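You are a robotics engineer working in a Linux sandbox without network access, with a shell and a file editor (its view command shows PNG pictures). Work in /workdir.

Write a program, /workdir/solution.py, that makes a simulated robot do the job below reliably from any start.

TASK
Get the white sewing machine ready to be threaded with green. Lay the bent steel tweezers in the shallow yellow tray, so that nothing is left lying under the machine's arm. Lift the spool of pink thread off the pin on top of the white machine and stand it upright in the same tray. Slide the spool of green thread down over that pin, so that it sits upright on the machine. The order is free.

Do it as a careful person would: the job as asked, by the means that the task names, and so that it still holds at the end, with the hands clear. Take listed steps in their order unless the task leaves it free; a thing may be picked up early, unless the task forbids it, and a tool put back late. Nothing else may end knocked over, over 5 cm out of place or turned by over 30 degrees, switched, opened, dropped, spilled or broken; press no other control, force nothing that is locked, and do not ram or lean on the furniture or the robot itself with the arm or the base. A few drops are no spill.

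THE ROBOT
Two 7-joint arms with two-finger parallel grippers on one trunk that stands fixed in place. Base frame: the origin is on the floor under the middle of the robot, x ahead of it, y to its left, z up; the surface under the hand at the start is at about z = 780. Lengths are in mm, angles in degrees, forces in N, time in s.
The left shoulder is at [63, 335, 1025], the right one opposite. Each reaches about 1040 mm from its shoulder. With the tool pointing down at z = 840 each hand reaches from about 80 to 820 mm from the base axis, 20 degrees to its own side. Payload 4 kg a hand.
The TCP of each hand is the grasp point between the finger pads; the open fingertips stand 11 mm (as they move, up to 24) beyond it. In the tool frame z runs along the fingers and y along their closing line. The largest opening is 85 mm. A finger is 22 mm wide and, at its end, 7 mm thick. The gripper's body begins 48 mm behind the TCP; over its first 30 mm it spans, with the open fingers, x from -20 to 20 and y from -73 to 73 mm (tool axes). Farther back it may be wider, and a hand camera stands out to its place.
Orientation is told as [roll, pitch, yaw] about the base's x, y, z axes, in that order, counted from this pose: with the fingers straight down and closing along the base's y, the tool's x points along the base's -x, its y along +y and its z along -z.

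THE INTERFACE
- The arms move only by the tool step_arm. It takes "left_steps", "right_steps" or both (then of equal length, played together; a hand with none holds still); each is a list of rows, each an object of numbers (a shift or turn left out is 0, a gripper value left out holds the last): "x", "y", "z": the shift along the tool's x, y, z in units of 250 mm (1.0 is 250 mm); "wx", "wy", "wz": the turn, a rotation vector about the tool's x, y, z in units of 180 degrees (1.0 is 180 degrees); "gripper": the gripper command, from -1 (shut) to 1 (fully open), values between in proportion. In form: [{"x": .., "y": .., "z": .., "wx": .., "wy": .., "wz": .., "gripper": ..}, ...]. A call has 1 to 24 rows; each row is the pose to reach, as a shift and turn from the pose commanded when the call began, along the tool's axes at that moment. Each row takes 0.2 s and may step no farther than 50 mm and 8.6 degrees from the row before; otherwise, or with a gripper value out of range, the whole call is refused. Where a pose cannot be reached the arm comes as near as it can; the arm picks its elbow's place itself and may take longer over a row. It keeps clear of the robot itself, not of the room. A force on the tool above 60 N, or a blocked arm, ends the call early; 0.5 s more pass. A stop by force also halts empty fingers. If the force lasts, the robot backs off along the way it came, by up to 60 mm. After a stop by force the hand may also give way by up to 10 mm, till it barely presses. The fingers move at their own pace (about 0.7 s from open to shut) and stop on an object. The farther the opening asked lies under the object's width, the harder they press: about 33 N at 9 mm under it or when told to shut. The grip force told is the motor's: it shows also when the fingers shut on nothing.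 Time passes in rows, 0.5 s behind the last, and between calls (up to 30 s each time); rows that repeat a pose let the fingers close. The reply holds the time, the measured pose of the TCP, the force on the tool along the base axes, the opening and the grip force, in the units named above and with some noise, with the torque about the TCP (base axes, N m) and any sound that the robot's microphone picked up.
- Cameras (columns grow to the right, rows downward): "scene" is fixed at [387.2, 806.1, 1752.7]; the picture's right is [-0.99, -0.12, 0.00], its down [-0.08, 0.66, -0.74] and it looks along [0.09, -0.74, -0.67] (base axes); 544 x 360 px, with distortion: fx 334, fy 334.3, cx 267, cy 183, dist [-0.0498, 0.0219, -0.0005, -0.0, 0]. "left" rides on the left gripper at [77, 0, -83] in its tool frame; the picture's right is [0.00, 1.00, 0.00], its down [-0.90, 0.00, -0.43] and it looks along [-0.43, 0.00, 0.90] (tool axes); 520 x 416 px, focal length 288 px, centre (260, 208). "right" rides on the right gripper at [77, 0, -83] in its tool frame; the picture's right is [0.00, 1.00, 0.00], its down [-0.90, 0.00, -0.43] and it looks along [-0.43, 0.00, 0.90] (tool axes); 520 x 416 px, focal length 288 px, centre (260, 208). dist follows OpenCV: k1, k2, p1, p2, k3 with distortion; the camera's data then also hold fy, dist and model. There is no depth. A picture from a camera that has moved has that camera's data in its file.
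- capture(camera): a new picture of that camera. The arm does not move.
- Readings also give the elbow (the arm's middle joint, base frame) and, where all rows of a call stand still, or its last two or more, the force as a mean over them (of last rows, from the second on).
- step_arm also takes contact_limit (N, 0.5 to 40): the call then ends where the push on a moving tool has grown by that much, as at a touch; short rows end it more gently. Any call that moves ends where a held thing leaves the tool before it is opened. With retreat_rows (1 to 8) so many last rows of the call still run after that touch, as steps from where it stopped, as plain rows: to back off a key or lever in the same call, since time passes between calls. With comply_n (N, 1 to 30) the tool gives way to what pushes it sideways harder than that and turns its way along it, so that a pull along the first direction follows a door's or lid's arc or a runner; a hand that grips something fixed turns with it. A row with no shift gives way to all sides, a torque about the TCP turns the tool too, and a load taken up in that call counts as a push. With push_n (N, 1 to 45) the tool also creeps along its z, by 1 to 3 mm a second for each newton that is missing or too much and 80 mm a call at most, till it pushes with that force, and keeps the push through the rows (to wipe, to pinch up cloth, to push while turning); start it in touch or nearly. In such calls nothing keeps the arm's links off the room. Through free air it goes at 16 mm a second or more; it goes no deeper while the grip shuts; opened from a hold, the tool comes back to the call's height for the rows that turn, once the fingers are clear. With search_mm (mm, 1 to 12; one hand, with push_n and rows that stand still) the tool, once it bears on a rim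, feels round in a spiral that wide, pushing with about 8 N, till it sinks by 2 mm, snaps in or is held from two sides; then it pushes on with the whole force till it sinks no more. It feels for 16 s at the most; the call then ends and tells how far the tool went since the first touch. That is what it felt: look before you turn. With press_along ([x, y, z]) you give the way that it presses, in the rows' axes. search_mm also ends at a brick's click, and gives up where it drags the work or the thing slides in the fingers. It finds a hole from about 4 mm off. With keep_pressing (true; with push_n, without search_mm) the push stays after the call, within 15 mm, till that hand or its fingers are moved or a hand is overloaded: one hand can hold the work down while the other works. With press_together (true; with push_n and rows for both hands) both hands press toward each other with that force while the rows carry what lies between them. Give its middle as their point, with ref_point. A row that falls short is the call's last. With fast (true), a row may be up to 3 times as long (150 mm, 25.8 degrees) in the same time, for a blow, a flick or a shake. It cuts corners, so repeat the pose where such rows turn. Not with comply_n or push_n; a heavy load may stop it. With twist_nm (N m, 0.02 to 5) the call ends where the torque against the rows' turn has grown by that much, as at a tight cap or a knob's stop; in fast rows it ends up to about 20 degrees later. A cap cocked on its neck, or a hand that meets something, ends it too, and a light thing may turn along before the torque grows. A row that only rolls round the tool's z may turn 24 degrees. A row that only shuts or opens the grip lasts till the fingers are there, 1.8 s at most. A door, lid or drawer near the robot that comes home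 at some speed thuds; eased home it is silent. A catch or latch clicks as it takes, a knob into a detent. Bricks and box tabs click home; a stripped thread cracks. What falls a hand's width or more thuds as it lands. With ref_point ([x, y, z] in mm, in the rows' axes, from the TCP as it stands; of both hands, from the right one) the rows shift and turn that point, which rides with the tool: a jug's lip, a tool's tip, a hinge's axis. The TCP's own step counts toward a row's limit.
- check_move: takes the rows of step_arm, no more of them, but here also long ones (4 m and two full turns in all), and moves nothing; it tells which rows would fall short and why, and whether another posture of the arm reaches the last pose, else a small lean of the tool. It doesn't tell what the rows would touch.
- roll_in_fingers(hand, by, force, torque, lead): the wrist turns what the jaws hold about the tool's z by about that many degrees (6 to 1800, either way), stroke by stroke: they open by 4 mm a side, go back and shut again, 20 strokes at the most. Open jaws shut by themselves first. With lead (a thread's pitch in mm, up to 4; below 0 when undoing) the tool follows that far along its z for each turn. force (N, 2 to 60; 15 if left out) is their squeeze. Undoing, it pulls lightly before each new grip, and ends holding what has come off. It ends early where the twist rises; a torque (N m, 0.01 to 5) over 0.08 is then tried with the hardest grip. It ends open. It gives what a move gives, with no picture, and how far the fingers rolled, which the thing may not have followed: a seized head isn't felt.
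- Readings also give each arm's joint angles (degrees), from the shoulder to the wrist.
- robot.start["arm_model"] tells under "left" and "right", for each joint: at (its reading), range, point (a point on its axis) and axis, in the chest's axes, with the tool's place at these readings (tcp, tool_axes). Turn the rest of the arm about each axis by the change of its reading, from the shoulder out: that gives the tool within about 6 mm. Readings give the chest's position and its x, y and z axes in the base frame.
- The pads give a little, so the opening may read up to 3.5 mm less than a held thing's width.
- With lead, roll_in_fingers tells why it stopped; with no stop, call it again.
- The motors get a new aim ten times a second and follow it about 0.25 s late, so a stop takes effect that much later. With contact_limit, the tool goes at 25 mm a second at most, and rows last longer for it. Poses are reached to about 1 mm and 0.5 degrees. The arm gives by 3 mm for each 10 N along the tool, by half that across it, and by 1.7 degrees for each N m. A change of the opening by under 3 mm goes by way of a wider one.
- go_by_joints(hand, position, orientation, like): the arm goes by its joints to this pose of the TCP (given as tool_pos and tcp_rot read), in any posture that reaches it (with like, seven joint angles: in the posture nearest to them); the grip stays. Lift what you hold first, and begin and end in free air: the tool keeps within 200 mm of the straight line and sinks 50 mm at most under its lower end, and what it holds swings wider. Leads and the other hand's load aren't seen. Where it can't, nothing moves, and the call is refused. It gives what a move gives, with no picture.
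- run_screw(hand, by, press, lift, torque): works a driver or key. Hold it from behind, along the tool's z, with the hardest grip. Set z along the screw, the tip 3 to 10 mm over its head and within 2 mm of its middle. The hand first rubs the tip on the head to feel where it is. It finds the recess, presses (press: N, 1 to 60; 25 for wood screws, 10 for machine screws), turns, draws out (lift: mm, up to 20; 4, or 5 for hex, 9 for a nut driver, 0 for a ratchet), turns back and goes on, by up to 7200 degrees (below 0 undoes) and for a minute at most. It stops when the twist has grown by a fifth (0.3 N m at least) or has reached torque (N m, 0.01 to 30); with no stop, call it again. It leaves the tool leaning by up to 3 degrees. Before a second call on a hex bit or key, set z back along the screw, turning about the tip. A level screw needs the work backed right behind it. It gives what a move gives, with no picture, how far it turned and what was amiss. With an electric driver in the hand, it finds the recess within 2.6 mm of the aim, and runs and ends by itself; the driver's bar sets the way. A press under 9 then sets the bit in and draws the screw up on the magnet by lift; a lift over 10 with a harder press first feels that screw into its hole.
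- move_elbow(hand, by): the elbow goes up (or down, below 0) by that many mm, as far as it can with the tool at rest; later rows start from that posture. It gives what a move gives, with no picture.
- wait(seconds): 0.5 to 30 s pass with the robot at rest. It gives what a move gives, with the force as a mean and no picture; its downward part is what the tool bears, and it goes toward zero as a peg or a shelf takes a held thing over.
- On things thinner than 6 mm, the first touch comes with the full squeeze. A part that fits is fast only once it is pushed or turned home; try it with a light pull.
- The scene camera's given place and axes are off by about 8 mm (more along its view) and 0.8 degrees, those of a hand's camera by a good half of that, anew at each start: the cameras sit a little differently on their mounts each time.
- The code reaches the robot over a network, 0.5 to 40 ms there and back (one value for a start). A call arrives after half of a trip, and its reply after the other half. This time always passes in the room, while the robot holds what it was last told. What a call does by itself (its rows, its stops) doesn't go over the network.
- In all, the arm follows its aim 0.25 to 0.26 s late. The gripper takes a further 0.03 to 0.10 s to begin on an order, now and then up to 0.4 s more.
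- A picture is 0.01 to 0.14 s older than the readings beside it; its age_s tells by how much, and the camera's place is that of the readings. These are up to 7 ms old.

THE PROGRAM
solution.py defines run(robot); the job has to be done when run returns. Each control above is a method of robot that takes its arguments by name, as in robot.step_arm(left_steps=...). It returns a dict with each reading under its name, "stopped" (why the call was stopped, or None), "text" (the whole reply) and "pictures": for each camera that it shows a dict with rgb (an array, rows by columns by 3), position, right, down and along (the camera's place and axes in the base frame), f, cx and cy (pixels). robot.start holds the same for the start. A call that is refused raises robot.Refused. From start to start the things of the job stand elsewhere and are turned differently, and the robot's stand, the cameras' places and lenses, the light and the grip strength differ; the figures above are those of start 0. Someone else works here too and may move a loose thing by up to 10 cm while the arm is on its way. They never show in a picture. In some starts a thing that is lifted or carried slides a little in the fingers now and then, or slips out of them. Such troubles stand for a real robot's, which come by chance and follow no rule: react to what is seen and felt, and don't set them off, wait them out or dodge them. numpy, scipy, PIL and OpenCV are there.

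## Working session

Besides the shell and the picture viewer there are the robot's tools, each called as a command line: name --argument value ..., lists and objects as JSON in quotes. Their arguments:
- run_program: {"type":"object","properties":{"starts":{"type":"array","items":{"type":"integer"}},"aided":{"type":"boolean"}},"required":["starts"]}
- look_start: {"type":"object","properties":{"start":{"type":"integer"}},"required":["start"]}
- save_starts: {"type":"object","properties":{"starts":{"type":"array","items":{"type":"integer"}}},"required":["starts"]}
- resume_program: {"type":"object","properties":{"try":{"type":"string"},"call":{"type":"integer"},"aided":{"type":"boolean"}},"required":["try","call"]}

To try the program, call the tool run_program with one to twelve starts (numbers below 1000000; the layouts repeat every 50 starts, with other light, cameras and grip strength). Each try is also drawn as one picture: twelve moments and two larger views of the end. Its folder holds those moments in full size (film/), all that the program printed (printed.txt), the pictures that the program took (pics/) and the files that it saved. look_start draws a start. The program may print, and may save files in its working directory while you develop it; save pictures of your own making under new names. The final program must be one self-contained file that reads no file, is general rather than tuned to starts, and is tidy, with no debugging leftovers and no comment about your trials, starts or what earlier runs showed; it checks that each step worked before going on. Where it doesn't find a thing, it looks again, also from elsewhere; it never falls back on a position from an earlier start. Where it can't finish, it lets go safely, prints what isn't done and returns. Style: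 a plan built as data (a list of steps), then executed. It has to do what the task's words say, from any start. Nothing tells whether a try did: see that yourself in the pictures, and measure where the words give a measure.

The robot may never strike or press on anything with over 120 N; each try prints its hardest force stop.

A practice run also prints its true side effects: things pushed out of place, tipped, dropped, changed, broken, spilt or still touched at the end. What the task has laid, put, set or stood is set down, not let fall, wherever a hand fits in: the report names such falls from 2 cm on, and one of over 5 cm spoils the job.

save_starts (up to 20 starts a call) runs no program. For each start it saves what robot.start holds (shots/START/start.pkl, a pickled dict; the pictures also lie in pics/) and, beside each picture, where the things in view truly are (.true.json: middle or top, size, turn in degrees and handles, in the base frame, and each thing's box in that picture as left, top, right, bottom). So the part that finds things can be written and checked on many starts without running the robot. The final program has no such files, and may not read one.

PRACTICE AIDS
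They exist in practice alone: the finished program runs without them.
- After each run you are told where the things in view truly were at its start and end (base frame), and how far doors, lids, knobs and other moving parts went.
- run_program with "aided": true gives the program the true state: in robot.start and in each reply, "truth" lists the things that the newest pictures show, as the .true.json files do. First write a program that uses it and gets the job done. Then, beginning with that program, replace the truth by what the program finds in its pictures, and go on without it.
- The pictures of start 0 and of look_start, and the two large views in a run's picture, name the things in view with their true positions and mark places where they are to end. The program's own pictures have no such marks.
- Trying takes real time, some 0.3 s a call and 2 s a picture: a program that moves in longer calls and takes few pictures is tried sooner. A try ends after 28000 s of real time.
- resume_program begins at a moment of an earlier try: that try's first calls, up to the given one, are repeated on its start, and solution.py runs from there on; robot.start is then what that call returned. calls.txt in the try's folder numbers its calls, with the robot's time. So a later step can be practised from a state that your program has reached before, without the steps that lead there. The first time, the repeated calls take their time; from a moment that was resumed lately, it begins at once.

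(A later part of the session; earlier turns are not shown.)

```bash
cd /workdir; sed -n 1,330p dev/e_job.py
```

```text
# ---------------------------------------------------------------- what the robot knows

class Survey:
    """The right arm with its camera, and what it has seen so far."""
    OVERVIEW = np.array([385.0, -150.0, 1300.0])
    # Where to look on the table, from the pin.
    TABLE_SPOTS = [(-380, 100), (-380, 350), (-220, 250), (-220, 80), (-380, -120), (-200, 450), (0, 360), (-250, -200)]
    BED_SPOT = (-45, 150)

    def __init__(self, robot):
        self.robot = robot
        self.arm = Arm(robot, "right", self.obstacles)
        self.fixtures, self.machine = placed_boxes(FIXTURES + LEFT_SHOULDER), placed_boxes(UNEXPLORED)
        self.mounts, self.gains = [], []    # what the first pictures tell of the camera
        self.pin, self.facing = None, 0.0
        self.things = {}                    # by name, where each loose thing was last seen
        self.held, self.hold = None, None   # the name of what is in the hand, and its place in the tool frame
        self.fallen = set()                 # what has slipped from the fingers and has not been set down since

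    @property
    def fixed(self):
        return self.fixtures + self.machine

    def loose(self, *without):
        return [box for name in self.things if name not in (*without, self.held) for box in self.things[name].boxes()]

    def obstacles(self):
        snags = self.round_pin(SNAG_ZONE) if self.held == "pink spool" else []
        return self.fixed + self.loose() + snags

    def from_pin(self, x, y, z):
        return at_height(self.pin, z) + about_z(self.facing) @ [x, y, 0]

    def round_pin(self, boxes):
        return placed_boxes(boxes, at_height(self.pin, 0), self.facing)

    def set_machine(self, pin):
        self.pin = at_height(pin, PIN_FOOT)
        self.machine = self.round_pin(MACHINE + SURROUNDINGS)

    def rests(self, points, level, slack=0):
        """Whether a thing can rest at these points on this level."""
        points = points * [1, 1, 0] + UP * level
        return ((clearance(self.round_pin(WORK_AREA), points) < slack) & (clearance(self.fixed, points - 15 * UP) < -8)
                & (clearance(self.fixed, points + 8 * UP) > 0))

    def level_under(self, point):
        """The height of the surface on which a thing at this point lies, or would land."""
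        if "tray" in self.things and self.things["tray"].inside(point) > 0:
            return TRAY_FLOOR
        return next((level for level in (PIN_FOOT, BED) if point[2] >= level and self.rests(point, level)), TABLE)

    def room(self, poses, gap, without=None):
        """The least room round the hand along the poses. Table and bed count only where it would scrape them."""
        hand = hand_points(gap)
        points = np.array([pos + hand @ rot.T for pos, rot in poses])
        steps = [np.linspace(a, b, int(np.abs(b - a).max() / 15) + 2) for a, b in zip(points, points[1:])]
        points, (table, *fixtures), (bed, *machine) = np.concatenate([points, *steps]), self.fixtures, self.machine
        if clearance([table, bed], points).min() < 2.5:
            return 0
        return max(0, least_clearance(fixtures + machine + self.loose(without), points, 30))

    @property
    def holds_spool_top_up(self):
        """Whether a spool is so in the fingers that it is upright when they point a little downward."""
        return self.held in SPOOLS and bool(self.hold.axis @ aim(0, 40)[2] > np.cos(np.radians(38)))

    def take(self, name, hold):
        self.held, self.hold = name, hold
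        self.arm.load = list(hold.points()) if name else []

    def check_hold(self):
        """Fail if the fingers have lost what they held, and note about where it fell."""
        if self.held and self.arm.gap < THINNEST[self.held]:
            name, thing = self.held, self.hold.moved(*self.arm.measured())
            self.things[name] = thing._replace(middle=at_height(thing.middle, self.level_under(thing.middle) + 4))
            self.fallen.add(name)
            self.take(None, None)
            raise Failure(f"the fingers lost the {name}")

    def picture(self):
        """A new picture with the hand and its load left out. It also tells how a held spool sits."""
        self.arm.rest()
        self.check_hold()
        picture, gap = self.robot.capture(camera="right")["pictures"]["right"], self.arm.gap
        mount = find_mount(View(picture, gap)) if len(self.mounts) < 3 and gap > 50 else None
        if mount is not None:
            self.mounts.append(mount)
            self.gains.append(find_gains(View(picture, gap, mount)))
        view = View(picture, gap, *[np.median(found, axis=0) for found in (self.mounts, self.gains) if found])
        if self.holds_spool_top_up:
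            self.take(self.held, find_held_spool(view) or self.hold)
        if self.held:
            view.hide(view.from_tool(np.vstack([self.hold.points() + [0, side, 0] for side in (-2, 2)])))
        view.hide_hand()
        return view

    def note(self, name, thing, rough):
        """Keep where a thing was seen, unless a rough sight merely confirms what is known."""
        if not (rough and name in self.things and np.linalg.norm(thing.middle - self.things[name].middle) < 25):
            self.things[name] = thing

    def look(self, tweezers_near=None):
        """Note the tray, the spools and, near a given point, the tweezers in a new picture; the names of those seen."""
        view, seen = self.picture(), {}
        tray = find_tray(view, self.things.get("tray"), self.rests)
        if tray:
            seen["tray"] = tray
        rests = functools.partial(self.rests, slack=25)
        for name in SPOOLS.keys() - {self.held}:
            expected = self.things[name].axis if name in self.things else UP
            for spool in find_spools(view, SPOOLS[name], (TABLE, BED, PIN_FOOT), rests, expected)[:1]:
                seen[name] = spool
        for name, thing in seen.items():
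            self.note(name, thing, rough=np.linalg.norm(thing.middle - view.position) > 330)
        if tweezers_near is not None and self.spot_tweezers(view, tweezers_near):
            return {*seen, "tweezers"}
        return set(seen)

    def spot_tweezers(self, view, near):
        around = at_height(near, self.level_under(near))
        clarity, tweezers = find_tweezers(view, around, 150, self.rests, self.fixed + self.loose("tweezers"))
        if clarity < 0.45:
            return False
        tweezers = fit_ends(view, tweezers, self.fixed + self.loose("tweezers", "tray"))
        inside = self.things["tray"].inside(tweezers.points())
        if inside.min() < -4 < inside.max():    # they lean on the rim, so they are nearer to the camera than they seem
            toward = view.position - tweezers.middle
            tweezers = tweezers._replace(middle=tweezers.middle + toward * 8 / toward[2] - 8 * UP)
        self.note("tweezers", tweezers, rough=clarity < 0.62)
        return True

    def face(self, target, yaw, dip, distance):
        """Bring the camera to about this view of the target; False if there is no way."""
        options, obstacles, hand = [], self.obstacles(), np.vstack([hand_points(85), *self.arm.load])
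        for turn, lean in itertools.product(range(-180, 180, 15), (0, -8, -16)):
            pos, rot = viewpoint(target, self.facing + yaw + turn, dip + lean, distance)
            blocked = hidden(self.machine, pos + rot @ CAMERA_IN_TOOL, target + 10 * UP)
            if not blocked and clearance(obstacles, pos + hand @ rot.T).min() > 20:
                options.append((abs(turn) * 0.3 + abs(lean), [(pos, rot)]))
        arrived = self.arm.travel(options) is not None
        self.check_hold()
        if arrived and not self.held and self.arm.gap < 80:
            self.arm.grip(85)
        return arrived

    def sees(self, name, target, turn, far=False):
        """Look at a place in the way that suits the thing and the surface there."""
        level = self.level_under(target)
        if level >= BED:
            view = turn / 6, 45, 240
        elif name == "tweezers":    # steel glares from straight above, but in the tray the walls would hide it
            view = 75 + turn, 85 - abs(turn) / 4 if level == TRAY_FLOOR else 60, 260
        else:
            view = 75 + turn, 52, 430 if far else 260
        return self.face(target, *view) and name in self.look(target if name == "tweezers" else None)

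    def locate(self, name):
        """Get a close, fresh look at a thing: where it was last, or else all over the machine and the table."""
        table = [self.from_pin(x, y, TABLE) for x, y in self.TABLE_SPOTS]
        bed, top = self.from_pin(*self.BED_SPOT, BED), self.from_pin(0, 0, PIN_FOOT + 10)
        tray = [self.things["tray"].middle] if "tray" in self.things else []
        places = {"tweezers": [bed] + tray + table, "tray": table}.get(name, table + [bed, top])
        for turn in (0, -50, 50):
            if name in self.things and self.sees(name, self.things[name].middle, turn):
                return self.things[name]
            for place in places:
                sighted = self.sees(name, place, turn, far=True)
                if sighted and (place is bed or self.sees(name, self.things[name].middle, turn)):
                    return self.things[name]
        raise Failure(f"there is no sight of the {name}")

    def pin_spool(self, view):
        """The pink spool at the height of the machine's pin, within the arm's reach."""
        spools = find_spools(view, "pink", [PIN_FOOT], lambda point, level: np.linalg.norm(point[:2]) < 1250)
        return next((spool for spool in spools if spool.upright), None)

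    def find_machine(self):
        """Find the white machine by the pink spool on its pin: from afar first, then from close by."""
        for yaw, dip, side in ((0, 22, 0), (-20, 28, 0), (20, 28, 0), (10, 15, -150), (-10, 35, 100)):
            if self.arm.travel([(0, [(self.OVERVIEW + [0, side, 0], aim(yaw, dip))])]):
                spool = self.pin_spool(self.picture())
                if spool:
                    break
        else:
            raise Failure("there is no sight of a pink spool on a machine")
        self.set_machine(spool.middle)
        for yaw, dip in ((12, 43), (0, 36), (25, 38)):
            if self.face(self.from_pin(-95, 85, 1050), yaw, dip, 270):
                view = self.picture()
                spool = self.pin_spool(view)
                facing = spool and find_facing(view, spool.middle)
                if facing is not None:
                    self.facing, self.things["pink spool"] = facing, spool
                    self.set_machine(spool.middle)
                    return
        raise Failure("the machine does not show clearly from close by")

    def on_pin(self, spool):
        return spool.upright and np.linalg.norm(spool.middle - self.pin - UP * SPOOL_HEIGHT / 2) < 8


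# ---------------------------------------------------------------- what the robot does

class Job(Survey):
    """The actions and the checks that the plan is made of. An option is a cost and a list of tool poses."""
    LEFT_PARKING = np.array([300.0, 620.0, 1250.0])
    TWEEZERS_DIPS = (90, 60, 40, 25)
    SPOOL_DIPS = (30, 26, 23)   # flatter reaches farther; under the last the hand would meet the table

    def __init__(self, robot):
        super().__init__(robot)
        self.left = Arm(robot, "left", lambda: placed_boxes(FIXTURES[:2]))
        self.pin_dip = self.SPOOL_DIPS[0]

    # ---- moves that all actions share

    def approach(self, plan, target=None):
        """Go to the first pose of plan()'s best option and look; plan anew while things are not as expected."""
        for attempt in range(4):
            chosen = self.arm.travel(plan())
            self.check_hold()
            if not chosen:
                raise Failure("there is no clear way to the " + (target or "place"))
            seen = self.look(self.things[target].middle if target == "tweezers" else None)
            if target and target not in seen and attempt == 0:
                self.locate(target)
                continue
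            option = min(plan(), key=lambda option: apart(option[1], chosen[1]), default=None)
            if option and apart(option[1], chosen[1]) < 40:
                self.advance(option[1][0])
                return option
        raise Failure("things keep moving")

    def advance(self, *poses):
        """Go gently through the poses; where something is in the way, go back and fail."""
        passed = [(self.arm.pos, self.arm.rot)]
        for pose in poses:
            if not self.arm.line(*pose, contact_limit=8):
                self.withdraw(*passed[::-1])
                raise Failure("something is in the way")
            passed.append(pose)

    def withdraw(self, *poses):
        for pose in poses:
            self.arm.line(*pose, stride=15)
        self.check_hold()

    def above(self, height):
        return self.arm.pos + UP * height, self.arm.rot

    def lower(self, pos, rot=None, force=2):
        """Go down till the hand or its load touches, at most 8 mm past a pose; how high above that pose it ends."""
        self.arm.line(pos - 8 * UP, rot, stride=3, contact_limit=force)
        return self.arm.pos[2] - pos[2]

    def shut_on(self, name, thing, *way_back):
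        """Take hold of a thing; of a spool in small steps, so that the fingers do not jolt it and its thread."""
        opening = self.arm.gap
        self.arm.grip(*np.arange(18.4, opening - 4, 3.1)[::-1] if name in SPOOLS else (), 0)
        if self.arm.gap < THINNEST[name]:
            self.arm.grip(opening)
            self.withdraw(*way_back)
            raise Failure(f"the fingers missed the {name}")
        self.take(name, thing.relative_to(*self.arm.measured()))

    def release(self, gap):
        """Open the fingers and note where the thing has been left."""
        self.things[self.held] = self.hold.moved(*self.arm.measured())
        self.fallen.discard(self.held)
        self.take(None, None)
        self.arm.grip(gap)

    # ---- the tweezers

    def laying_cost(self, dip):
        """How awkward it would be to reach into the tray with tweezers that were taken at this slope of the fingers."""
        options = self.tweezers_placings(self.tray_lines(), Tweezers(np.array([-10, 0, 20]), aim(0, dip)[0]))
        return next((options[index][0] / 2 for index, _ in self.arm.postures(options)), 100)

    def reach_for_tweezers(self, spot, yaw, dip, gap):
        """Poses that bring the pads' lowest edge down toward a spot, and the room on that way."""
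        rot = aim(yaw, dip)
        touch = spot - rot @ [-11 * (dip < 90), 0, fingertip_reach(gap)]
        down = [(touch + 14 * UP, rot), (touch + 6 * UP, rot)]
        room = self.room(down, gap, "tweezers") and min(self.room(down, opening, "tweezers") for opening in (gap, 0))
        for steeper in (0, 12, 24) if room > 3 else ():
            poses = [(touch - rot[:, 2] * 110 + 5 * UP, aim(yaw, dip + steeper)), *down]
            if self.room(poses[:2], gap, "tweezers") > 3:
                yield steeper - min(room, 15) * 2, poses

    def tweezers_grasps(self, laying_costs):
        """From above where there is room. Under the machine's arm from the front: shutting swings them into line."""
        tweezers, options = self.things["tweezers"], []
        level = self.level_under(tweezers.middle)
        ways = [(tweezers.yaw + turn, dip) for turn in (0, 180) for dip in self.TWEEZERS_DIPS]
        ways += [(self.facing + turn, 25) for turn in range(-40, 41, 5) if level == BED]
        for (yaw, dip), offset in itertools.product(ways, (0, 12, -12, 25, -25, 38, -38)):
            skew = wrapped(tweezers.yaw - yaw, 180)
            gap, pinch = 26 + abs(skew) * 0.48, at_height(tweezers.middle, level) + heading(yaw + skew) * offset
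            in_line = Tweezers(pinch - heading(yaw) * offset + 4 * UP, heading(yaw))
            cost = max(abs(skew) * 0.3, (abs(skew) - 56) * 3) + (90 - dip) * 0.3 + abs(offset) * 0.7 + laying_costs[dip]
            if abs(skew) < 66:      # slanted pads reach down only with their corners, which must get past the pinch
                reaches = self.reach_for_tweezers(pinch + heading(yaw) * 7 * (dip < 90), yaw, dip, gap)
                options += [(cost + more, poses, gap, in_line) for more, poses in reaches]
        return options

    def tweezers_drags(self):
        """Ways to hook the shut fingers over the tweezers and draw them back, best toward the open."""
        tweezers, options = self.things["tweezers"], []
        level, walls = self.level_under(tweezers.middle), self.machine + self.loose("tweezers")
        ways = itertools.product((90, -90), (0, 30, -30), (25, 30, 45), tweezers.along(0, 40, -40), (10, 2))
        for side, skew, dip, spot, past in ways:
            yaw = tweezers.yaw + side + skew
            hook, back = at_height(spot, level) + heading(yaw) * past, -heading(yaw) * 45
            if self.rests(hook + back * 1.3, level) and self.level_under(hook + back + UP) == level:
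                gain = np.diff(clearance(walls[level == BED:], np.array([hook, hook + back]) + 10 * UP))[0]
                for cost, poses in self.reach_for_tweezers(hook, yaw, dip, 0):
                    poses.append((poses[-1][0] + back, poses[-1][1]))
                    if self.room(poses[-2:], 0, "tweezers") > 3:
                        options.append((cost - gain - 5 * past + abs(skew) * 0.3, poses))
        return options

    def draw_tweezers_out(self):
        _, (standoff, hover, (work, _), (back, _)) = self.approach(self.tweezers_drags, "tweezers")
        self.arm.grip(0)
        self.advance(hover)
        self.lower(work - 6 * UP, force=3)
```

```bash
cd /workdir; sed -n 331,800p dev/e_job.py; ls runs/056_start35 runs/056_start36 runs/056_start37 runs/058_start35; ls runs/056_start35/pics | head
```

```text
        self.arm.line(self.arm.pos + back - work, stride=5, contact_limit=10)
        self.withdraw(self.above(14), standoff)
        self.locate("tweezers")

    def pick_tweezers(self):
        plan = functools.partial(self.tweezers_grasps, {dip: self.laying_cost(dip) for dip in self.TWEEZERS_DIPS})
        if not self.arm.postures(plan()):
            self.draw_tweezers_out()
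        _, (standoff, hover, (work, _)), gap, in_line = self.approach(plan, "tweezers")
        self.arm.grip(gap)
        self.advance(hover)
        if self.lower(work - 6 * UP, force=3) > 6:
            self.withdraw(hover, standoff)
            raise Failure("the fingers did not get down beside the tweezers")
        self.arm.line(*self.above((fingertip_reach(gap) - fingertip_reach(11)) * self.arm.rot[2, 2]))
        self.shut_on("tweezers", in_line, hover, standoff)
        self.withdraw(hover, standoff)

    def tweezers_placings(self, lines, hold):
        """One end goes down first and slides into its corner, which leaves the most room for the other."""
        level_dip, options = np.degrees(np.arctan2(*hold.axis[[0, 2]])), []
        spools = self.loose("tweezers", "tray")
        for (middle, yaw), end, pitch in itertools.product(lines, (1, -1), (2, 5, 15, 25)):
            def pose(forward, height, pitch):
                rot = aim(yaw, level_dip + end * pitch)
                lead = rot @ hold.along(end * TWEEZERS_LENGTH / 2)[0]
                return middle + heading(yaw) * end * forward + UP * (4 + height) - lead, rot

            steep = max(pitch, 10)
            poses = [pose(59, 30, steep), pose(59, 6, steep), pose(67, 6, steep), pose(66, 4, pitch)]
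            poses.insert(0, (poses[0][0] - poses[0][1][:, 2] * 115, poses[0][1]))
            beside = clearance(spools, Tweezers(middle + 8 * UP, heading(yaw)).points()).min() - 2
            room = min(self.room(poses, 18, "tweezers"), beside)
            if room > 2:
                options.append((pitch * 5 - min(room, 25), poses))
        return options

    def lay_tweezers(self, lines, target=None):
        _, (_, hover, *way) = self.approach(lambda: self.tweezers_placings(lines(), self.hold), target)
        self.advance(hover)
        all(self.arm.line(*pose, stride=4, contact_limit=5) for pose in way)
        laid = way[-1][0] - 4 * UP, way[-1][1]
        if self.lower(*laid, force=1.5) > 8:
            self.lower(*laid, force=8)
        self.release(18)
        self.withdraw(self.above(60))

    # ---- the spools

    def spool_grips(self, spool, dips):
        """Costs and tool poses. Those that do not leave it top up in the fingers serve to get it to a better place."""
        if not spool.lying:
            for dip, yaw in itertools.product(dips, range(-40, 50, 10) if self.on_pin(spool) else range(-180, 180, 10)):
                rot = aim(self.facing + yaw, dip)
                yield abs(dip - dips[0]) * 3, spool.middle + 7.5 * UP - rot[:, 2] * 6, rot
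            return
        ways = [(0, 0, dip + 90, 3) for dip in dips] + [(0, turn, dips[0] + 90, 3) for turn in (-15, 15)]
        ways += [(150, turn, dip, 3) for turn in range(0, 360, 15) for dip in (85, 65, 45, 30, 15)]
        ways += [(180, turn, dip, 19) for turn in (90, 270) for dip in (90, 60)]     # by its ends, over the tray's rim
        for cost, turn, dip, height in ways:
            rot, tip = aim(spool.yaw + turn, dip), fingertip_reach(28)
            pos = spool.middle - rot[:, 2] * (tip - 11) + spool.axis * 8 * (dip > 90)
            pos[2] = self.level_under(spool.middle) + height - min((rot @ [x, 0, tip])[2] for x in (-11, 11))
            yield cost + wrapped(turn, 90) ** 2 / 15 + abs(dip - dips[0] - 90) * 0.3, pos, rot

    def spool_grasps(self, name):
        spool, options = self.things[name], []
        dips = self.SPOOL_DIPS if name == "pink spool" else (self.pin_dip, self.pin_dip + 3)
        under_arm = self.level_under(spool.middle) == BED
        for cost, pos, rot in self.spool_grips(spool, dips):
            standoff = pos - rot[:, 2] * (100 if spool.lying else 80) + 25 * UP
            poses = [(standoff, rot), (pos, rot), (standoff if under_arm else pos + 60 * UP, rot)]
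            lengthwise, crosswise = abs(rot[:, 1] @ spool.axis), np.linalg.norm(np.cross(rot[:, 1], spool.axis))
            width = SPOOL_HEIGHT * lengthwise + 2 * SPOOL_RADIUS * crosswise
            for play in (18, 10):
                room = self.room(poses, round(width + play), name)
                # Nothing else, such as the tray's wall, may stand between the open fingers.
                if room > 2 and all(self.room([(pos, rot)], round(width + part), name) for part in range(0, play, 3)):
                    options.append((cost - min(room, 30) + (18 - play) * 2, poses, width + play))
                    break
        return options

    def pick_spool(self, name):
        _, (standoff, work, lifted), gap = self.approach(lambda: self.spool_grasps(name), name)
        spool = self.things[name]
        on_pin = self.on_pin(spool)
        self.arm.grip(gap)
        self.advance(work)
        self.shut_on(name, spool, standoff)
        if on_pin:
            self.picture()
            self.pin_dip = round(np.degrees(np.arcsin(-work[1][2, 2])))
            if np.linalg.norm((self.held_ends()[1] - spool.middle)[:2]) < 5:     # in the fingers it shows best
                self.set_machine(self.held_ends()[1])
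        if not self.arm.line(*lifted, stride=6, contact_limit=15):
            self.check_hold()
            self.lower(work[0], force=4)
            self.release(gap)
            self.withdraw(standoff)
            raise Failure(f"the {name} is stuck")
        if on_pin:
            self.leave_pin()
        if not self.holds_spool_top_up:
            raise Failure(f"the {name} has to be laid down and taken anew")

    def leave_pin(self):
        """Lift the held spool clear of the pin, however it has slid in the fingers, and draw back."""
        self.picture()
        missing = PIN_FOOT + PIN_LENGTH + 12 - self.held_ends()[0][2]
        self.withdraw(self.above(max(missing, 0)))
        back, rise = -heading(self.facing), UP * (THREAD_END - PIN_LENGTH)
        # The thread's loose end lies on the machine. It is drawn off slowly and upward, so that it catches on nothing.
        for shift in (rise + 70 * back, 160 * back) if self.held == "pink spool" else (60 * back,):
            self.arm.line(self.arm.pos + shift, stride=8)
            self.check_hold()

    def held_ends(self):
        """The foot and the top of the held spool."""
        return self.hold.moved(*self.arm.measured()).along(-SPOOL_HEIGHT / 2, SPOOL_HEIGHT / 2)

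    def spool_pose(self, foot, yaw, lean):
        """The tool pose in which the held spool stands on a spot, upright but for the lean."""
        rot = aim(yaw, np.degrees(np.arctan2(-self.hold.axis[2], self.hold.axis[0])) + lean)
        return foot - rot @ self.hold.along(-SPOOL_HEIGHT / 2)[0], rot

    def spool_placings(self, spots):
        options = []
        for (cost, spot), yaw in itertools.product(spots, range(-180, 180, 15)):
            for lean in (0, 4, 8, 13, 18):
                pos, rot = self.spool_pose(spot, yaw, lean)
                poses = [(pos - rot[:, 2] * 115 + 30 * UP, rot), (pos + 35 * UP, rot), (pos, rot)]
                room = self.room(poses[2:], 38) and self.room(poses, 38)
                if room > 3:
                    options.append((cost + lean * 1.5 - min(room, 15), poses))
                    break
        return options

    def spool_layings(self):
        """Ways to lay the held spool on the open table, best crosswise, where the hand can come from either end."""
        axis, options = self.hold.axis, []
        dip = 70 if abs(axis[1]) > 0.7 else max(35, np.degrees(np.arctan2(axis[0], axis[2])) % 180)
        for (cost, spot), yaw in itertools.product(self.table_spots(), range(0, 360, 30)):
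            rot = aim(self.facing + yaw, dip)
            pos = spot + SPOOL_RADIUS * UP - rot @ self.hold.middle
            pos[2] = max(pos[2], TABLE + 3 - (hand_points(28) @ rot[2]).min())
            poses = [(pos + 110 * UP, rot), (pos + 35 * UP, rot), (pos, rot)]
            if self.room(poses, 54) > 3:
                options.append((cost + 40 * abs(rot @ axis @ heading(self.facing)), poses))
        return options

    def set_spool_down(self, plan, target=None):
        _, (_, hover, (standing, _)) = self.approach(plan, target)
        self.advance(hover)
        self.lower(standing)
        self.release(self.arm.gap + 11)
        self.withdraw(self.above(70))

    def pin_placings(self):
        options = []
        for yaw, lean in itertools.product(range(-40, 50, 10), (0, -1.5, -3)):
            pos, rot = self.spool_pose(self.pin, self.facing + yaw, lean)
            over = pos + UP * (PIN_LENGTH + 9)
            poses = [(over - heading(self.facing + yaw) * 60, rot), (over, rot), (pos, rot)]
            room = self.room(poses, 46)
            if room > 2:
                options.append((abs(lean) * 8 - min(room, 10), poses))
        return options

    def seated(self):
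        self.picture()
        return self.held_ends()[1][2] < PIN_FOOT + SPOOL_HEIGHT + 7

    def slide_onto_pin(self):
        """Lower the held spool over the pin, feeling for it if need be; the fingers open only once it is down."""
        for _ in range(3):
            _, (_, over, (down, _)) = self.approach(self.pin_placings)
            self.advance(over)
            self.arm.trim()
            self.lower(down, force=3)
            downward = (-self.arm.rot[2]).tolist()
            seated = self.seated()
            for rows, feel in ((2, dict(push_n=6, search_mm=6)), (12, dict(push_n=16, comply_n=4))):
                if not seated:
                    self.arm.step([{}] * rows, press_along=downward, **feel)
                    self.arm.pos, self.arm.rot = self.arm.measured()
                    seated = self.seated()
            if seated:
                self.release(46)
                self.withdraw((self.arm.pos - self.arm.rot[:, 2] * 80 + 20 * UP, self.arm.rot))
                return
            self.withdraw((at_height(self.arm.pos, over[0][2]), self.arm.rot))
            self.leave_pin()
        raise Failure("the spool does not go over the pin")

    # ---- where things can be put

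    def tray_lines(self):
        tray = self.things["tray"]
        return [(tray.middle, yaw) for yaw in tray.diagonals()]

    def tray_spots(self):
        """On either side of the tweezers the spots with the most room for a spool."""
        tray = self.things["tray"]
        tweezers = self.things.get("tweezers")
        if not tweezers or tray.inside(tweezers.middle) < 0:
            tweezers = Tweezers(tray.middle, heading(tray.diagonals()[0]))
        grid = np.array([(x, y, 0) for x in range(-44, 45, 4) for y in range(-24, 25, 4)])
        spots = tray.middle + grid @ about_z(tray.yaw).T
        beside = (spots - tweezers.middle) @ np.cross(UP, tweezers.axis)
        rooms = [np.minimum(tray.inside(spots), beside * side - 5) - SPOOL_RADIUS for side in (1, -1)]
        return [(-2 * room[k], spots[k]) for room in rooms for k in np.argsort(-room)[:3] if room[k] > 2]

    def table_spots(self):
        """The spots on the open table that are farthest from everything."""
        spots = np.array([self.from_pin(x, y, TABLE) for x in (-400, -340, -280) for y in range(-60, 241, 60)])
        room = clearance(self.machine + self.loose(), spots + 10 * UP)
        return [(-0.1 * room[k], spots[k]) for k in np.argsort(-room)[:3]]

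    def free_hand(self):
        """Set what the hand still holds down on the open table or, if there is no way there, on what lies below."""
        def lay_tweezers():
            self.lay_tweezers(lambda: [(spot, yaw) for _, spot in self.table_spots() for yaw in range(0, 360, 45)])

        def stand_spool():
            self.set_spool_down(lambda: self.spool_placings(self.table_spots()))

        def lay_spool():
            self.set_spool_down(self.spool_layings)

        def lower_here():
            self.lower(at_height(self.arm.pos, TABLE), force=3)
            self.release(self.arm.gap + 14)
            self.withdraw(self.above(60))

        lay = lay_spool if self.held in SPOOLS else lay_tweezers
        for way in [stand_spool] * self.holds_spool_top_up + [lay, lower_here]:
            if self.held:
                with contextlib.suppress(Failure):
                    way()

    # ---- the steps of the plan, and their checks

    def park_left(self):
        if not self.left.travel([(0, [(self.LEFT_PARKING, aim(-10, 60))])]):
            raise Failure("the left arm finds no way")
        links = self.left.kinematics.link_points(self.left.reading("joint angles"))[0, 2::3]
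        self.fixtures += placed_boxes([(point - 70, point + 70, 70) for point in [*links, self.LEFT_PARKING]])

    def left_is_parked(self):
        return np.linalg.norm(self.left.pos - self.LEFT_PARKING) < 20

    def find_things(self):
        if "pink spool" not in self.things:
            self.find_machine()
        for name in ("tray", "green spool"):
            if name not in self.things:
                self.locate(name)

    def things_are_found(self):
        return {"pink spool", "tray", "green spool"} <= self.things.keys()

    def lay_tweezers_in_tray(self):
        self.lay_tweezers(self.tray_lines, "tray")

    def tweezers_lie_in_tray(self):
        tweezers = self.locate("tweezers")
        return self.things["tray"].inside(tweezers.points()).min() > -5 and "tweezers" not in self.fallen

    def stand_spool_in_tray(self):
        self.set_spool_down(lambda: self.spool_placings(self.tray_spots()), "tray")

    def pink_stands_in_tray(self):
        spool = self.locate("pink spool")
        return spool.upright and self.things["tray"].inside(spool.middle) > 8 and "pink spool" not in self.fallen

    def pick_green(self):
        if self.on_pin(self.things["pink spool"]):
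            raise Failure("the pink spool is still on the pin")
        self.pick_spool("green spool")

    def green_sits_on_pin(self):
        return self.on_pin(self.locate("green spool")) and "green spool" not in self.fallen

    def clear_hands(self):
        self.arm.travel([(abs(side), [(self.OVERVIEW + [0, side, 0], aim(0, 22))]) for side in (0, 100, -100)])


# ---------------------------------------------------------------- the plan

Step = namedtuple("Step", "goal actions is_done")

PREPARATION = [
    Step("stand the left arm aside", [Job.park_left], Job.left_is_parked),
    Step("find the machine, the tray and the spools", [Job.find_things], Job.things_are_found),
]
PLAN = [
    Step("lay the tweezers in the tray", [Job.pick_tweezers, Job.lay_tweezers_in_tray], Job.tweezers_lie_in_tray),
    Step("stand the pink spool in the tray", [lambda job: job.pick_spool("pink spool"), Job.stand_spool_in_tray],
         Job.pink_stands_in_tray),
    Step("slide the green spool over the pin", [Job.pick_green, Job.slide_onto_pin], Job.green_sits_on_pin),
]
ATTEMPTS, ROUNDS = 5, 3


def carry_out(job, step):
    """Act till the step's check holds. Whether it holds at last, and whether anything had to be done for it."""
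    for attempt in range(ATTEMPTS + 1):
        try:
            if step.is_done(job):
                return True, attempt > 0
        except Failure as failure:
            print(f"Cannot {step.goal}: {failure}.")
            break
        try:
            for action in step.actions if attempt < ATTEMPTS else []:
                action(job)
        except (Failure, job.robot.Refused) as failure:
            print(f"Trying to {step.goal}: {failure}.")
            job.free_hand()
    return False, True


def run(robot):
    job, undone = Job(robot), PLAN
    if all(carry_out(job, step)[0] for step in PREPARATION):
        # A later step may upset an earlier one, so the plan is gone through till nothing is left to do.
        for _ in range(ROUNDS):
            results = [carry_out(job, step) for step in PLAN]
            undone = [step for step, (done, _) in zip(PLAN, results) if not done]
            if not any(acted for _, acted in results):
                break
    job.clear_hands()
    print("Not done: " + "; ".join(step.goal for step in undone) + "." if undone else "The job is done.")
runs/056_start35:
calls.txt
film.png
printed.txt
solution.py

runs/056_start36:
calls.txt
film.png
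printed.txt
solution.py

runs/056_start37:
calls.txt
film.png
printed.txt
solution.py

runs/058_start35:
calls.txt
film.png
printed.txt
solution.pyls: cannot access 'runs/056_start35/pics': No such file or directory
```

View /workdir/runs/056_start36/film.png

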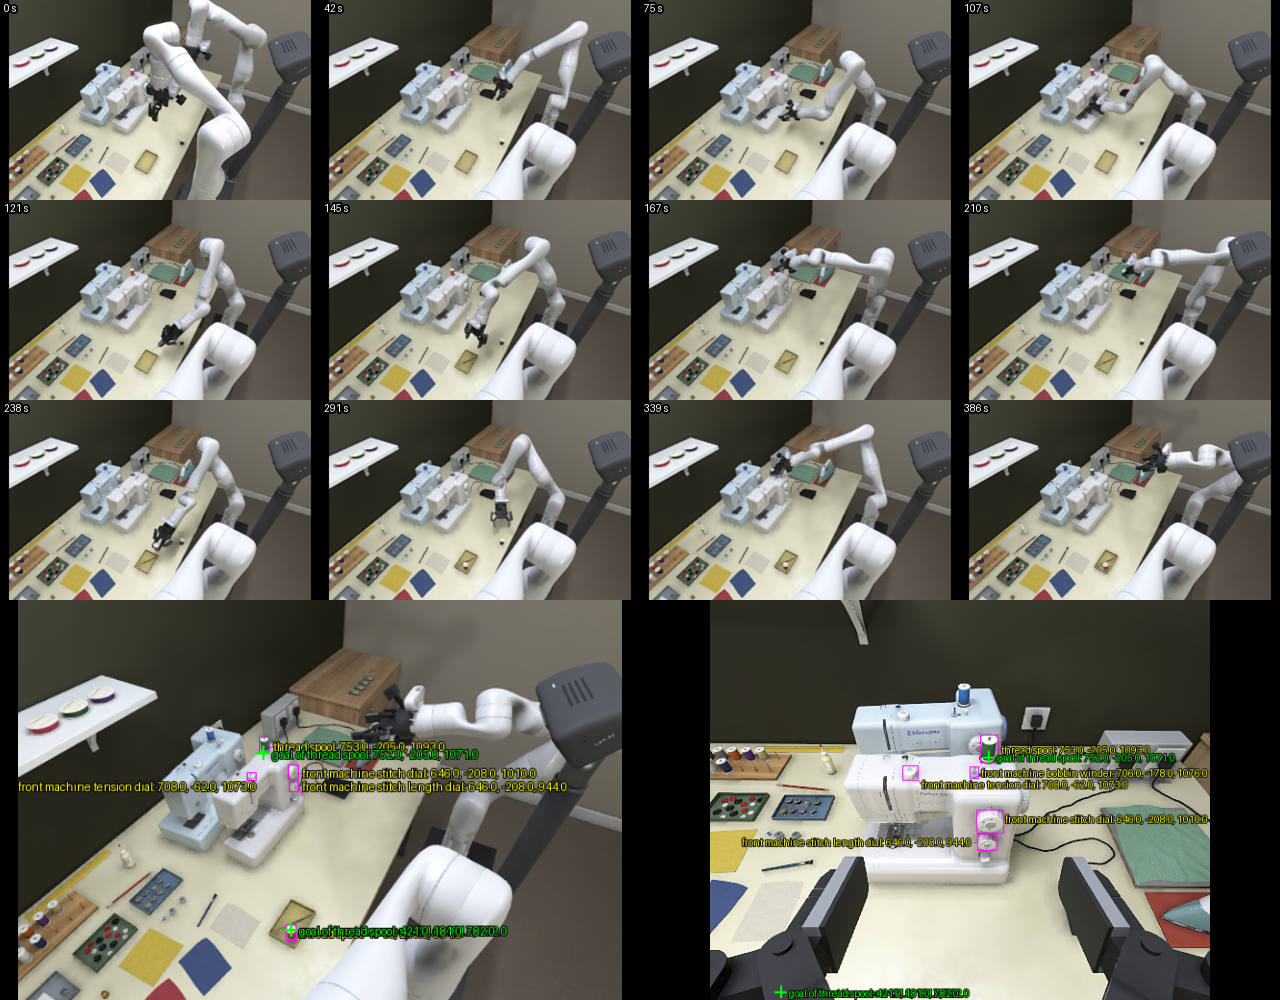

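View /workdir/runs/056_start37/film.png

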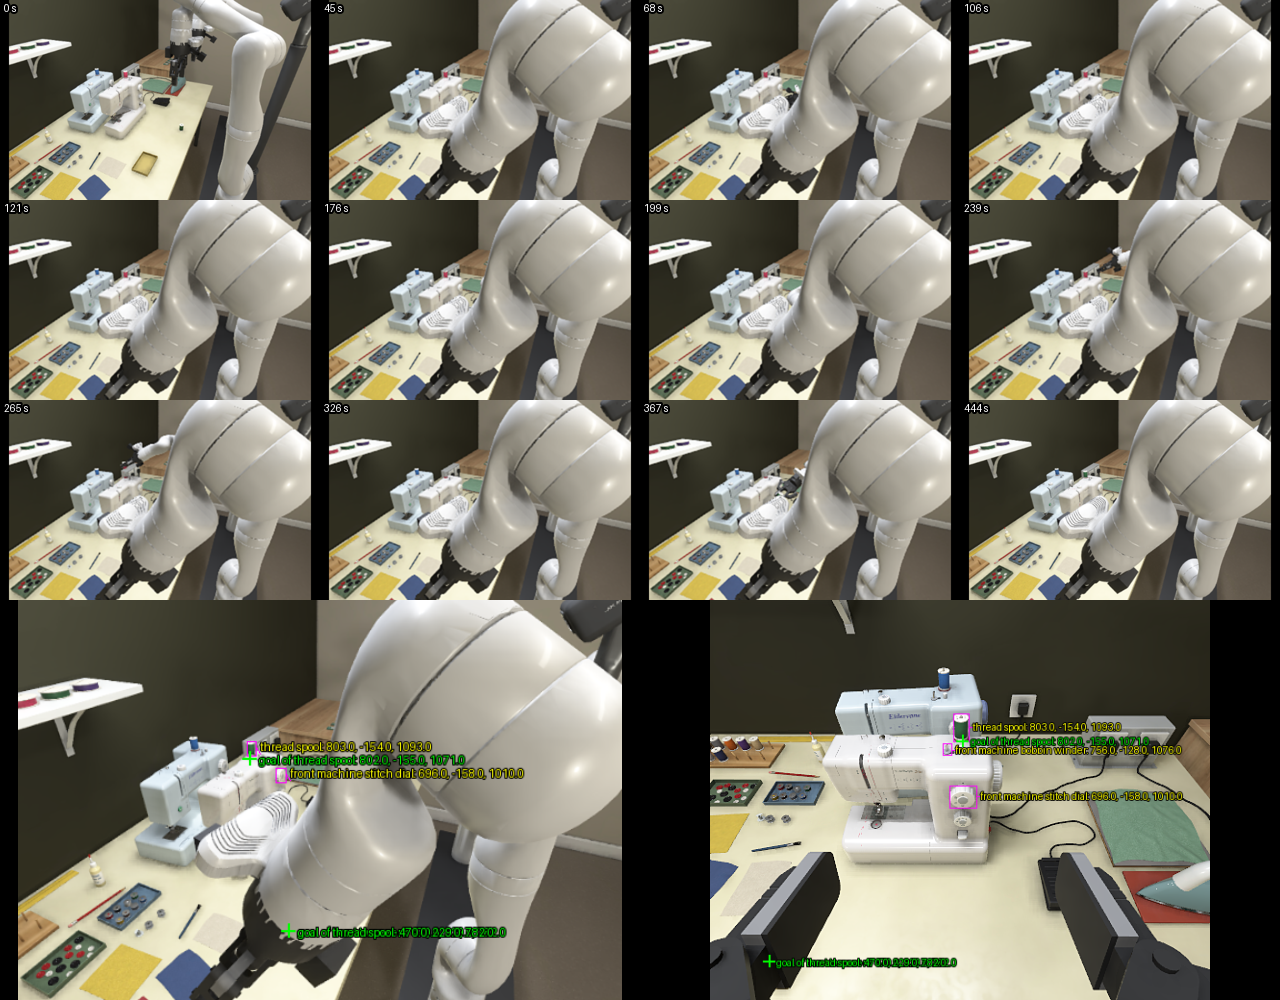

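```bash
cd /workdir; cat runs/056_start36/printed.txt runs/056_start37/printed.txt runs/056_start35/printed.txt; cat mk.sh dev/x_log.py dev/x_res.py; ls dev; sed -n 50,75p runs/056_start35/calls.txt | cut -c1-200; find runs -name pics -type d | head -30; df -h . | tail -1; nproc
```

```text
The job is done.
Trying to lay the tweezers in the tray: the fingers lost the tweezers.
The job is done.
Trying to stand the pink spool in the tray: the fingers lost the pink spool.
Trying to stand the pink spool in the tray: there is no clear way to the pink spool.
Trying to stand the pink spool in the tray: there is no clear way to the pink spool.
Cannot stand the pink spool in the tray: there is no sight of the pink spool.
Trying to slide the green spool over the pin: the fingers lost the green spool.
Trying to stand the pink spool in the tray: there is no clear way to the pink spool.
Cannot stand the pink spool in the tray: there is no sight of the pink spool.
Trying to stand the pink spool in the tray: there is no clear way to the pink spool.
Trying to stand the pink spool in the tray: there is no clear way to the pink spool.
Trying to stand the pink spool in the tray: there is no clear way to the pink spool.
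Cannot stand the pink spool in the tray: there is no sight of the pink spool.
Not done: stand the pink spool in the tray.
#!/bin/bash
cd /workdir; cat dev/a_head.py dev/b_arm.py dev/c_see.py dev/d_find.py dev/e_job.py "$@" > solution.py; python3 -c "import solution"


# ---- dev logging
import pickle,time,os,traceback
np.set_printoptions(precision=1,suppress=True,linewidth=200)
LOG=[]; NOTE=[]
def note(*a):
    NOTE.append(' '.join(str(x) for x in a)); open('trace.txt','a').write(NOTE[-1]+'\n')
def _wrap(cls,name,show=lambda r:''):
    f=getattr(cls,name)
    def g(self,*a,**k):
        t=time.process_time(); arm=self if isinstance(self,Arm) else self.arm
        args=[x if isinstance(x,(str,int)) else np.round(x) for x in a if isinstance(x,(str,int,float,np.ndarray)) and np.ndim(x)<2][:4]
        try: r=f(self,*a,**k)
        except Failure as e: note('%6.1f'%arm.reply['clock'],name,*args,'FAIL',e); raise
        note('%6.1f'%arm.reply['clock'],name,*args,'->',show(r),'cpu %.1f'%(time.process_time()-t)); return r
    setattr(cls,name,g)
def _pose(p): return '%s yaw %d dip %d'%(np.round(p[0]),yaw_of(np.cross(UP,p[1][:,1])),np.degrees(np.arctan2(-p[1][2,2],p[1][2,0])))
_wrap(Arm,'travel',lambda r:r and 'cost %.0f '%r[0]+_pose(r[1][0]))
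_wrap(Job,'approach',lambda r:_pose(r[1][-1])); _wrap(Job,'lower',lambda r:'%.1f'%r); _wrap(Job,'seated',str); _wrap(Job,'release')
_wrap(Survey,'locate',lambda r:'%s %s'%r)
_step=Arm.step
def step(self,rows,**k):
    r=_step(self,rows,**k)
    if not r or 'push_n' in k: note('   stop',str(self.reply['stopped'])[:90],self.reading('tool_pos'),self.reading('ft_force'),'gap',self.gap)
    return r
Arm.step=step
_shut=Job.shut_on
def shut_on(self,*a): _shut(self,*a); note('   shut',a[0],'gap',self.arm.gap,self.hold.middle,np.round(self.hold.axis*100))
Job.shut_on=shut_on
class Tap:
    def __init__(s,robot): s.r=robot; s.last=None; s.n=0
    def __getattr__(s,k):
        v=getattr(s.r,k)
        if k in('step_arm','go_by_joints','wait','capture'):
            def g(**a):
                try: r=v(**a)
                except s.r.Refused as e: note('   REFUSED',k,np.round(a.get('position',0)),np.round(a.get('like',0)),str(e)[:200]); raise
                s.n+=1
                if k=='go_by_joints': open('joints.txt','a').write('%d %.1f %s %s\n'%(s.n,r['clock'],np.round(a['like']),np.round(r[a['hand']+'_joint angles'])))
                if k=='capture': s.last=r
                if k=='go_by_joints' and r['stopped']: note('   STOP joints',r['stopped'])
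                return r
            return g
        return v
TRUE={'tray':'empty parts tray','tweezers':'bent tweezers','pink spool':'thread spool','green spool':'thread spool'}
def _err(job,name,th):
    T=[o for o in job.robot.last.get('truth',[]) if o['name']==TRUE[name]]
    if not T: return '%s%s/%d'%(name[:2],np.round(th.middle),th.yaw)+('' if name not in SPOOLS or th.upright else 'LY' if th.lying else 'INV')
    o=min(T,key=lambda o:np.linalg.norm(th.middle-(o.get('centre') or o['top']))); d=th.middle-(o.get('centre') or o['top'])
    a='%d/%d'%(np.degrees(np.arccos(np.clip(th.axis[2],-1,1))),o['tilt'])+(' y%d'%th.yaw if th.lying else '') if name in SPOOLS else '%d'%wrapped(th.yaw-o['yaw'],180)
    return '%s err%s %s'%(name[:2],np.round(d),a)
_picture=Survey.picture
def picture(self):
    v=_picture(self); r=self.robot.last
    LOG.append(dict(tag='%d'%len(LOG),pic=r['pictures']['right'],truth=r.get('truth',[]),pose=self.arm.measured(),gap=self.arm.gap,mount=np.median(self.mounts or [np.zeros(4)],axis=0),gains=np.median(self.gains or [np.ones(3)],axis=0),pin=self.pin,facing=self.facing,held=self.held,things={k:tuple(t) for k,t in self.things.items()}))
    note('   pic',len(LOG)-1,'call',self.robot.n,'gap %.1f'%v.gap,'hold %s %s'%(self.hold.middle,_err(self,self.held,self.hold.moved(*self.arm.measured()))) if self.held else '')
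    return v
Survey.picture=picture
CL=[0]; _ft=find_tweezers
def find_tweezers(*a):
    r=_ft(*a); CL[0]=r[0]; return r
_look=Survey.look
def look(self,near=None):
    t=time.process_time(); s=_look(self,near); LOG[-1]['near']=near
    note('   saw',' | '.join(_err(self,n,self.things[n]) for n in sorted(s)),'' if near is None else 'clarity %.2f'%CL[0],'cpu %.1f'%(time.process_time()-t)); return s
Survey.look=look
_run=run
def run(robot):
    try: _run(Tap(robot))
    except Exception: traceback.print_exc(); note(traceback.format_exc())
    pickle.dump(LOG,open('log.pkl','wb'))

_init = Job.__init__
def init(j, robot):
    _init(j, robot)
    j.set_machine(np.array([852, -205, 1071.]))
    j.things = {"tray": Tray(np.array([520, 180, 782.]), heading(90)), "tweezers": Tweezers(np.array([522, 181, 786.]), heading(57)),
                "green spool": Spool(np.array([581, -1, 801.5]), UP), "pink spool": Spool(np.array([812, -205, 1075.]), UP)}
    j.fallen = {"pink spool"}
Job.__init__ = init
a_head.py
b_arm.py
c_see.py
d_find.py
e1.py
e2.py
e3.py
e4.py
e5.py
e6.py
e_job.py
go0.py
kin.py
lib0.py
r1.py
r2.py
x_draw.py
x_log.py
x_res.py
x_stage.py
x_stage2.py
x_stage3.py
50 159.9 s capture
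51 163.3 s step_arm
52 164.5 s step_arm
53 168.8 s step_arm
54 171.4 s step_arm
55 172.4 s wait
56 172.4 s capture
57 176.6 s step_arm
58 177.6 s wait
59 177.7 s capture
60 179.6 s step_arm
61 182.6 s step_arm
62 188.3 s go_by_joints
63 192.3 s go_by_joints
64 193.9 s step_arm
65 194.9 s wait
66 194.9 s capture
67 201.8 s go_by_joints
68 202.8 s wait
69 202.8 s capture
70 207.7 s go_by_joints
71 208.7 s wait
72 208.8 s capture
73 213.2 s go_by_joints
74 214.2 s wait
75 214.3 s capture
/dev/vda        252G  3.4G   78G   5% /
2
```

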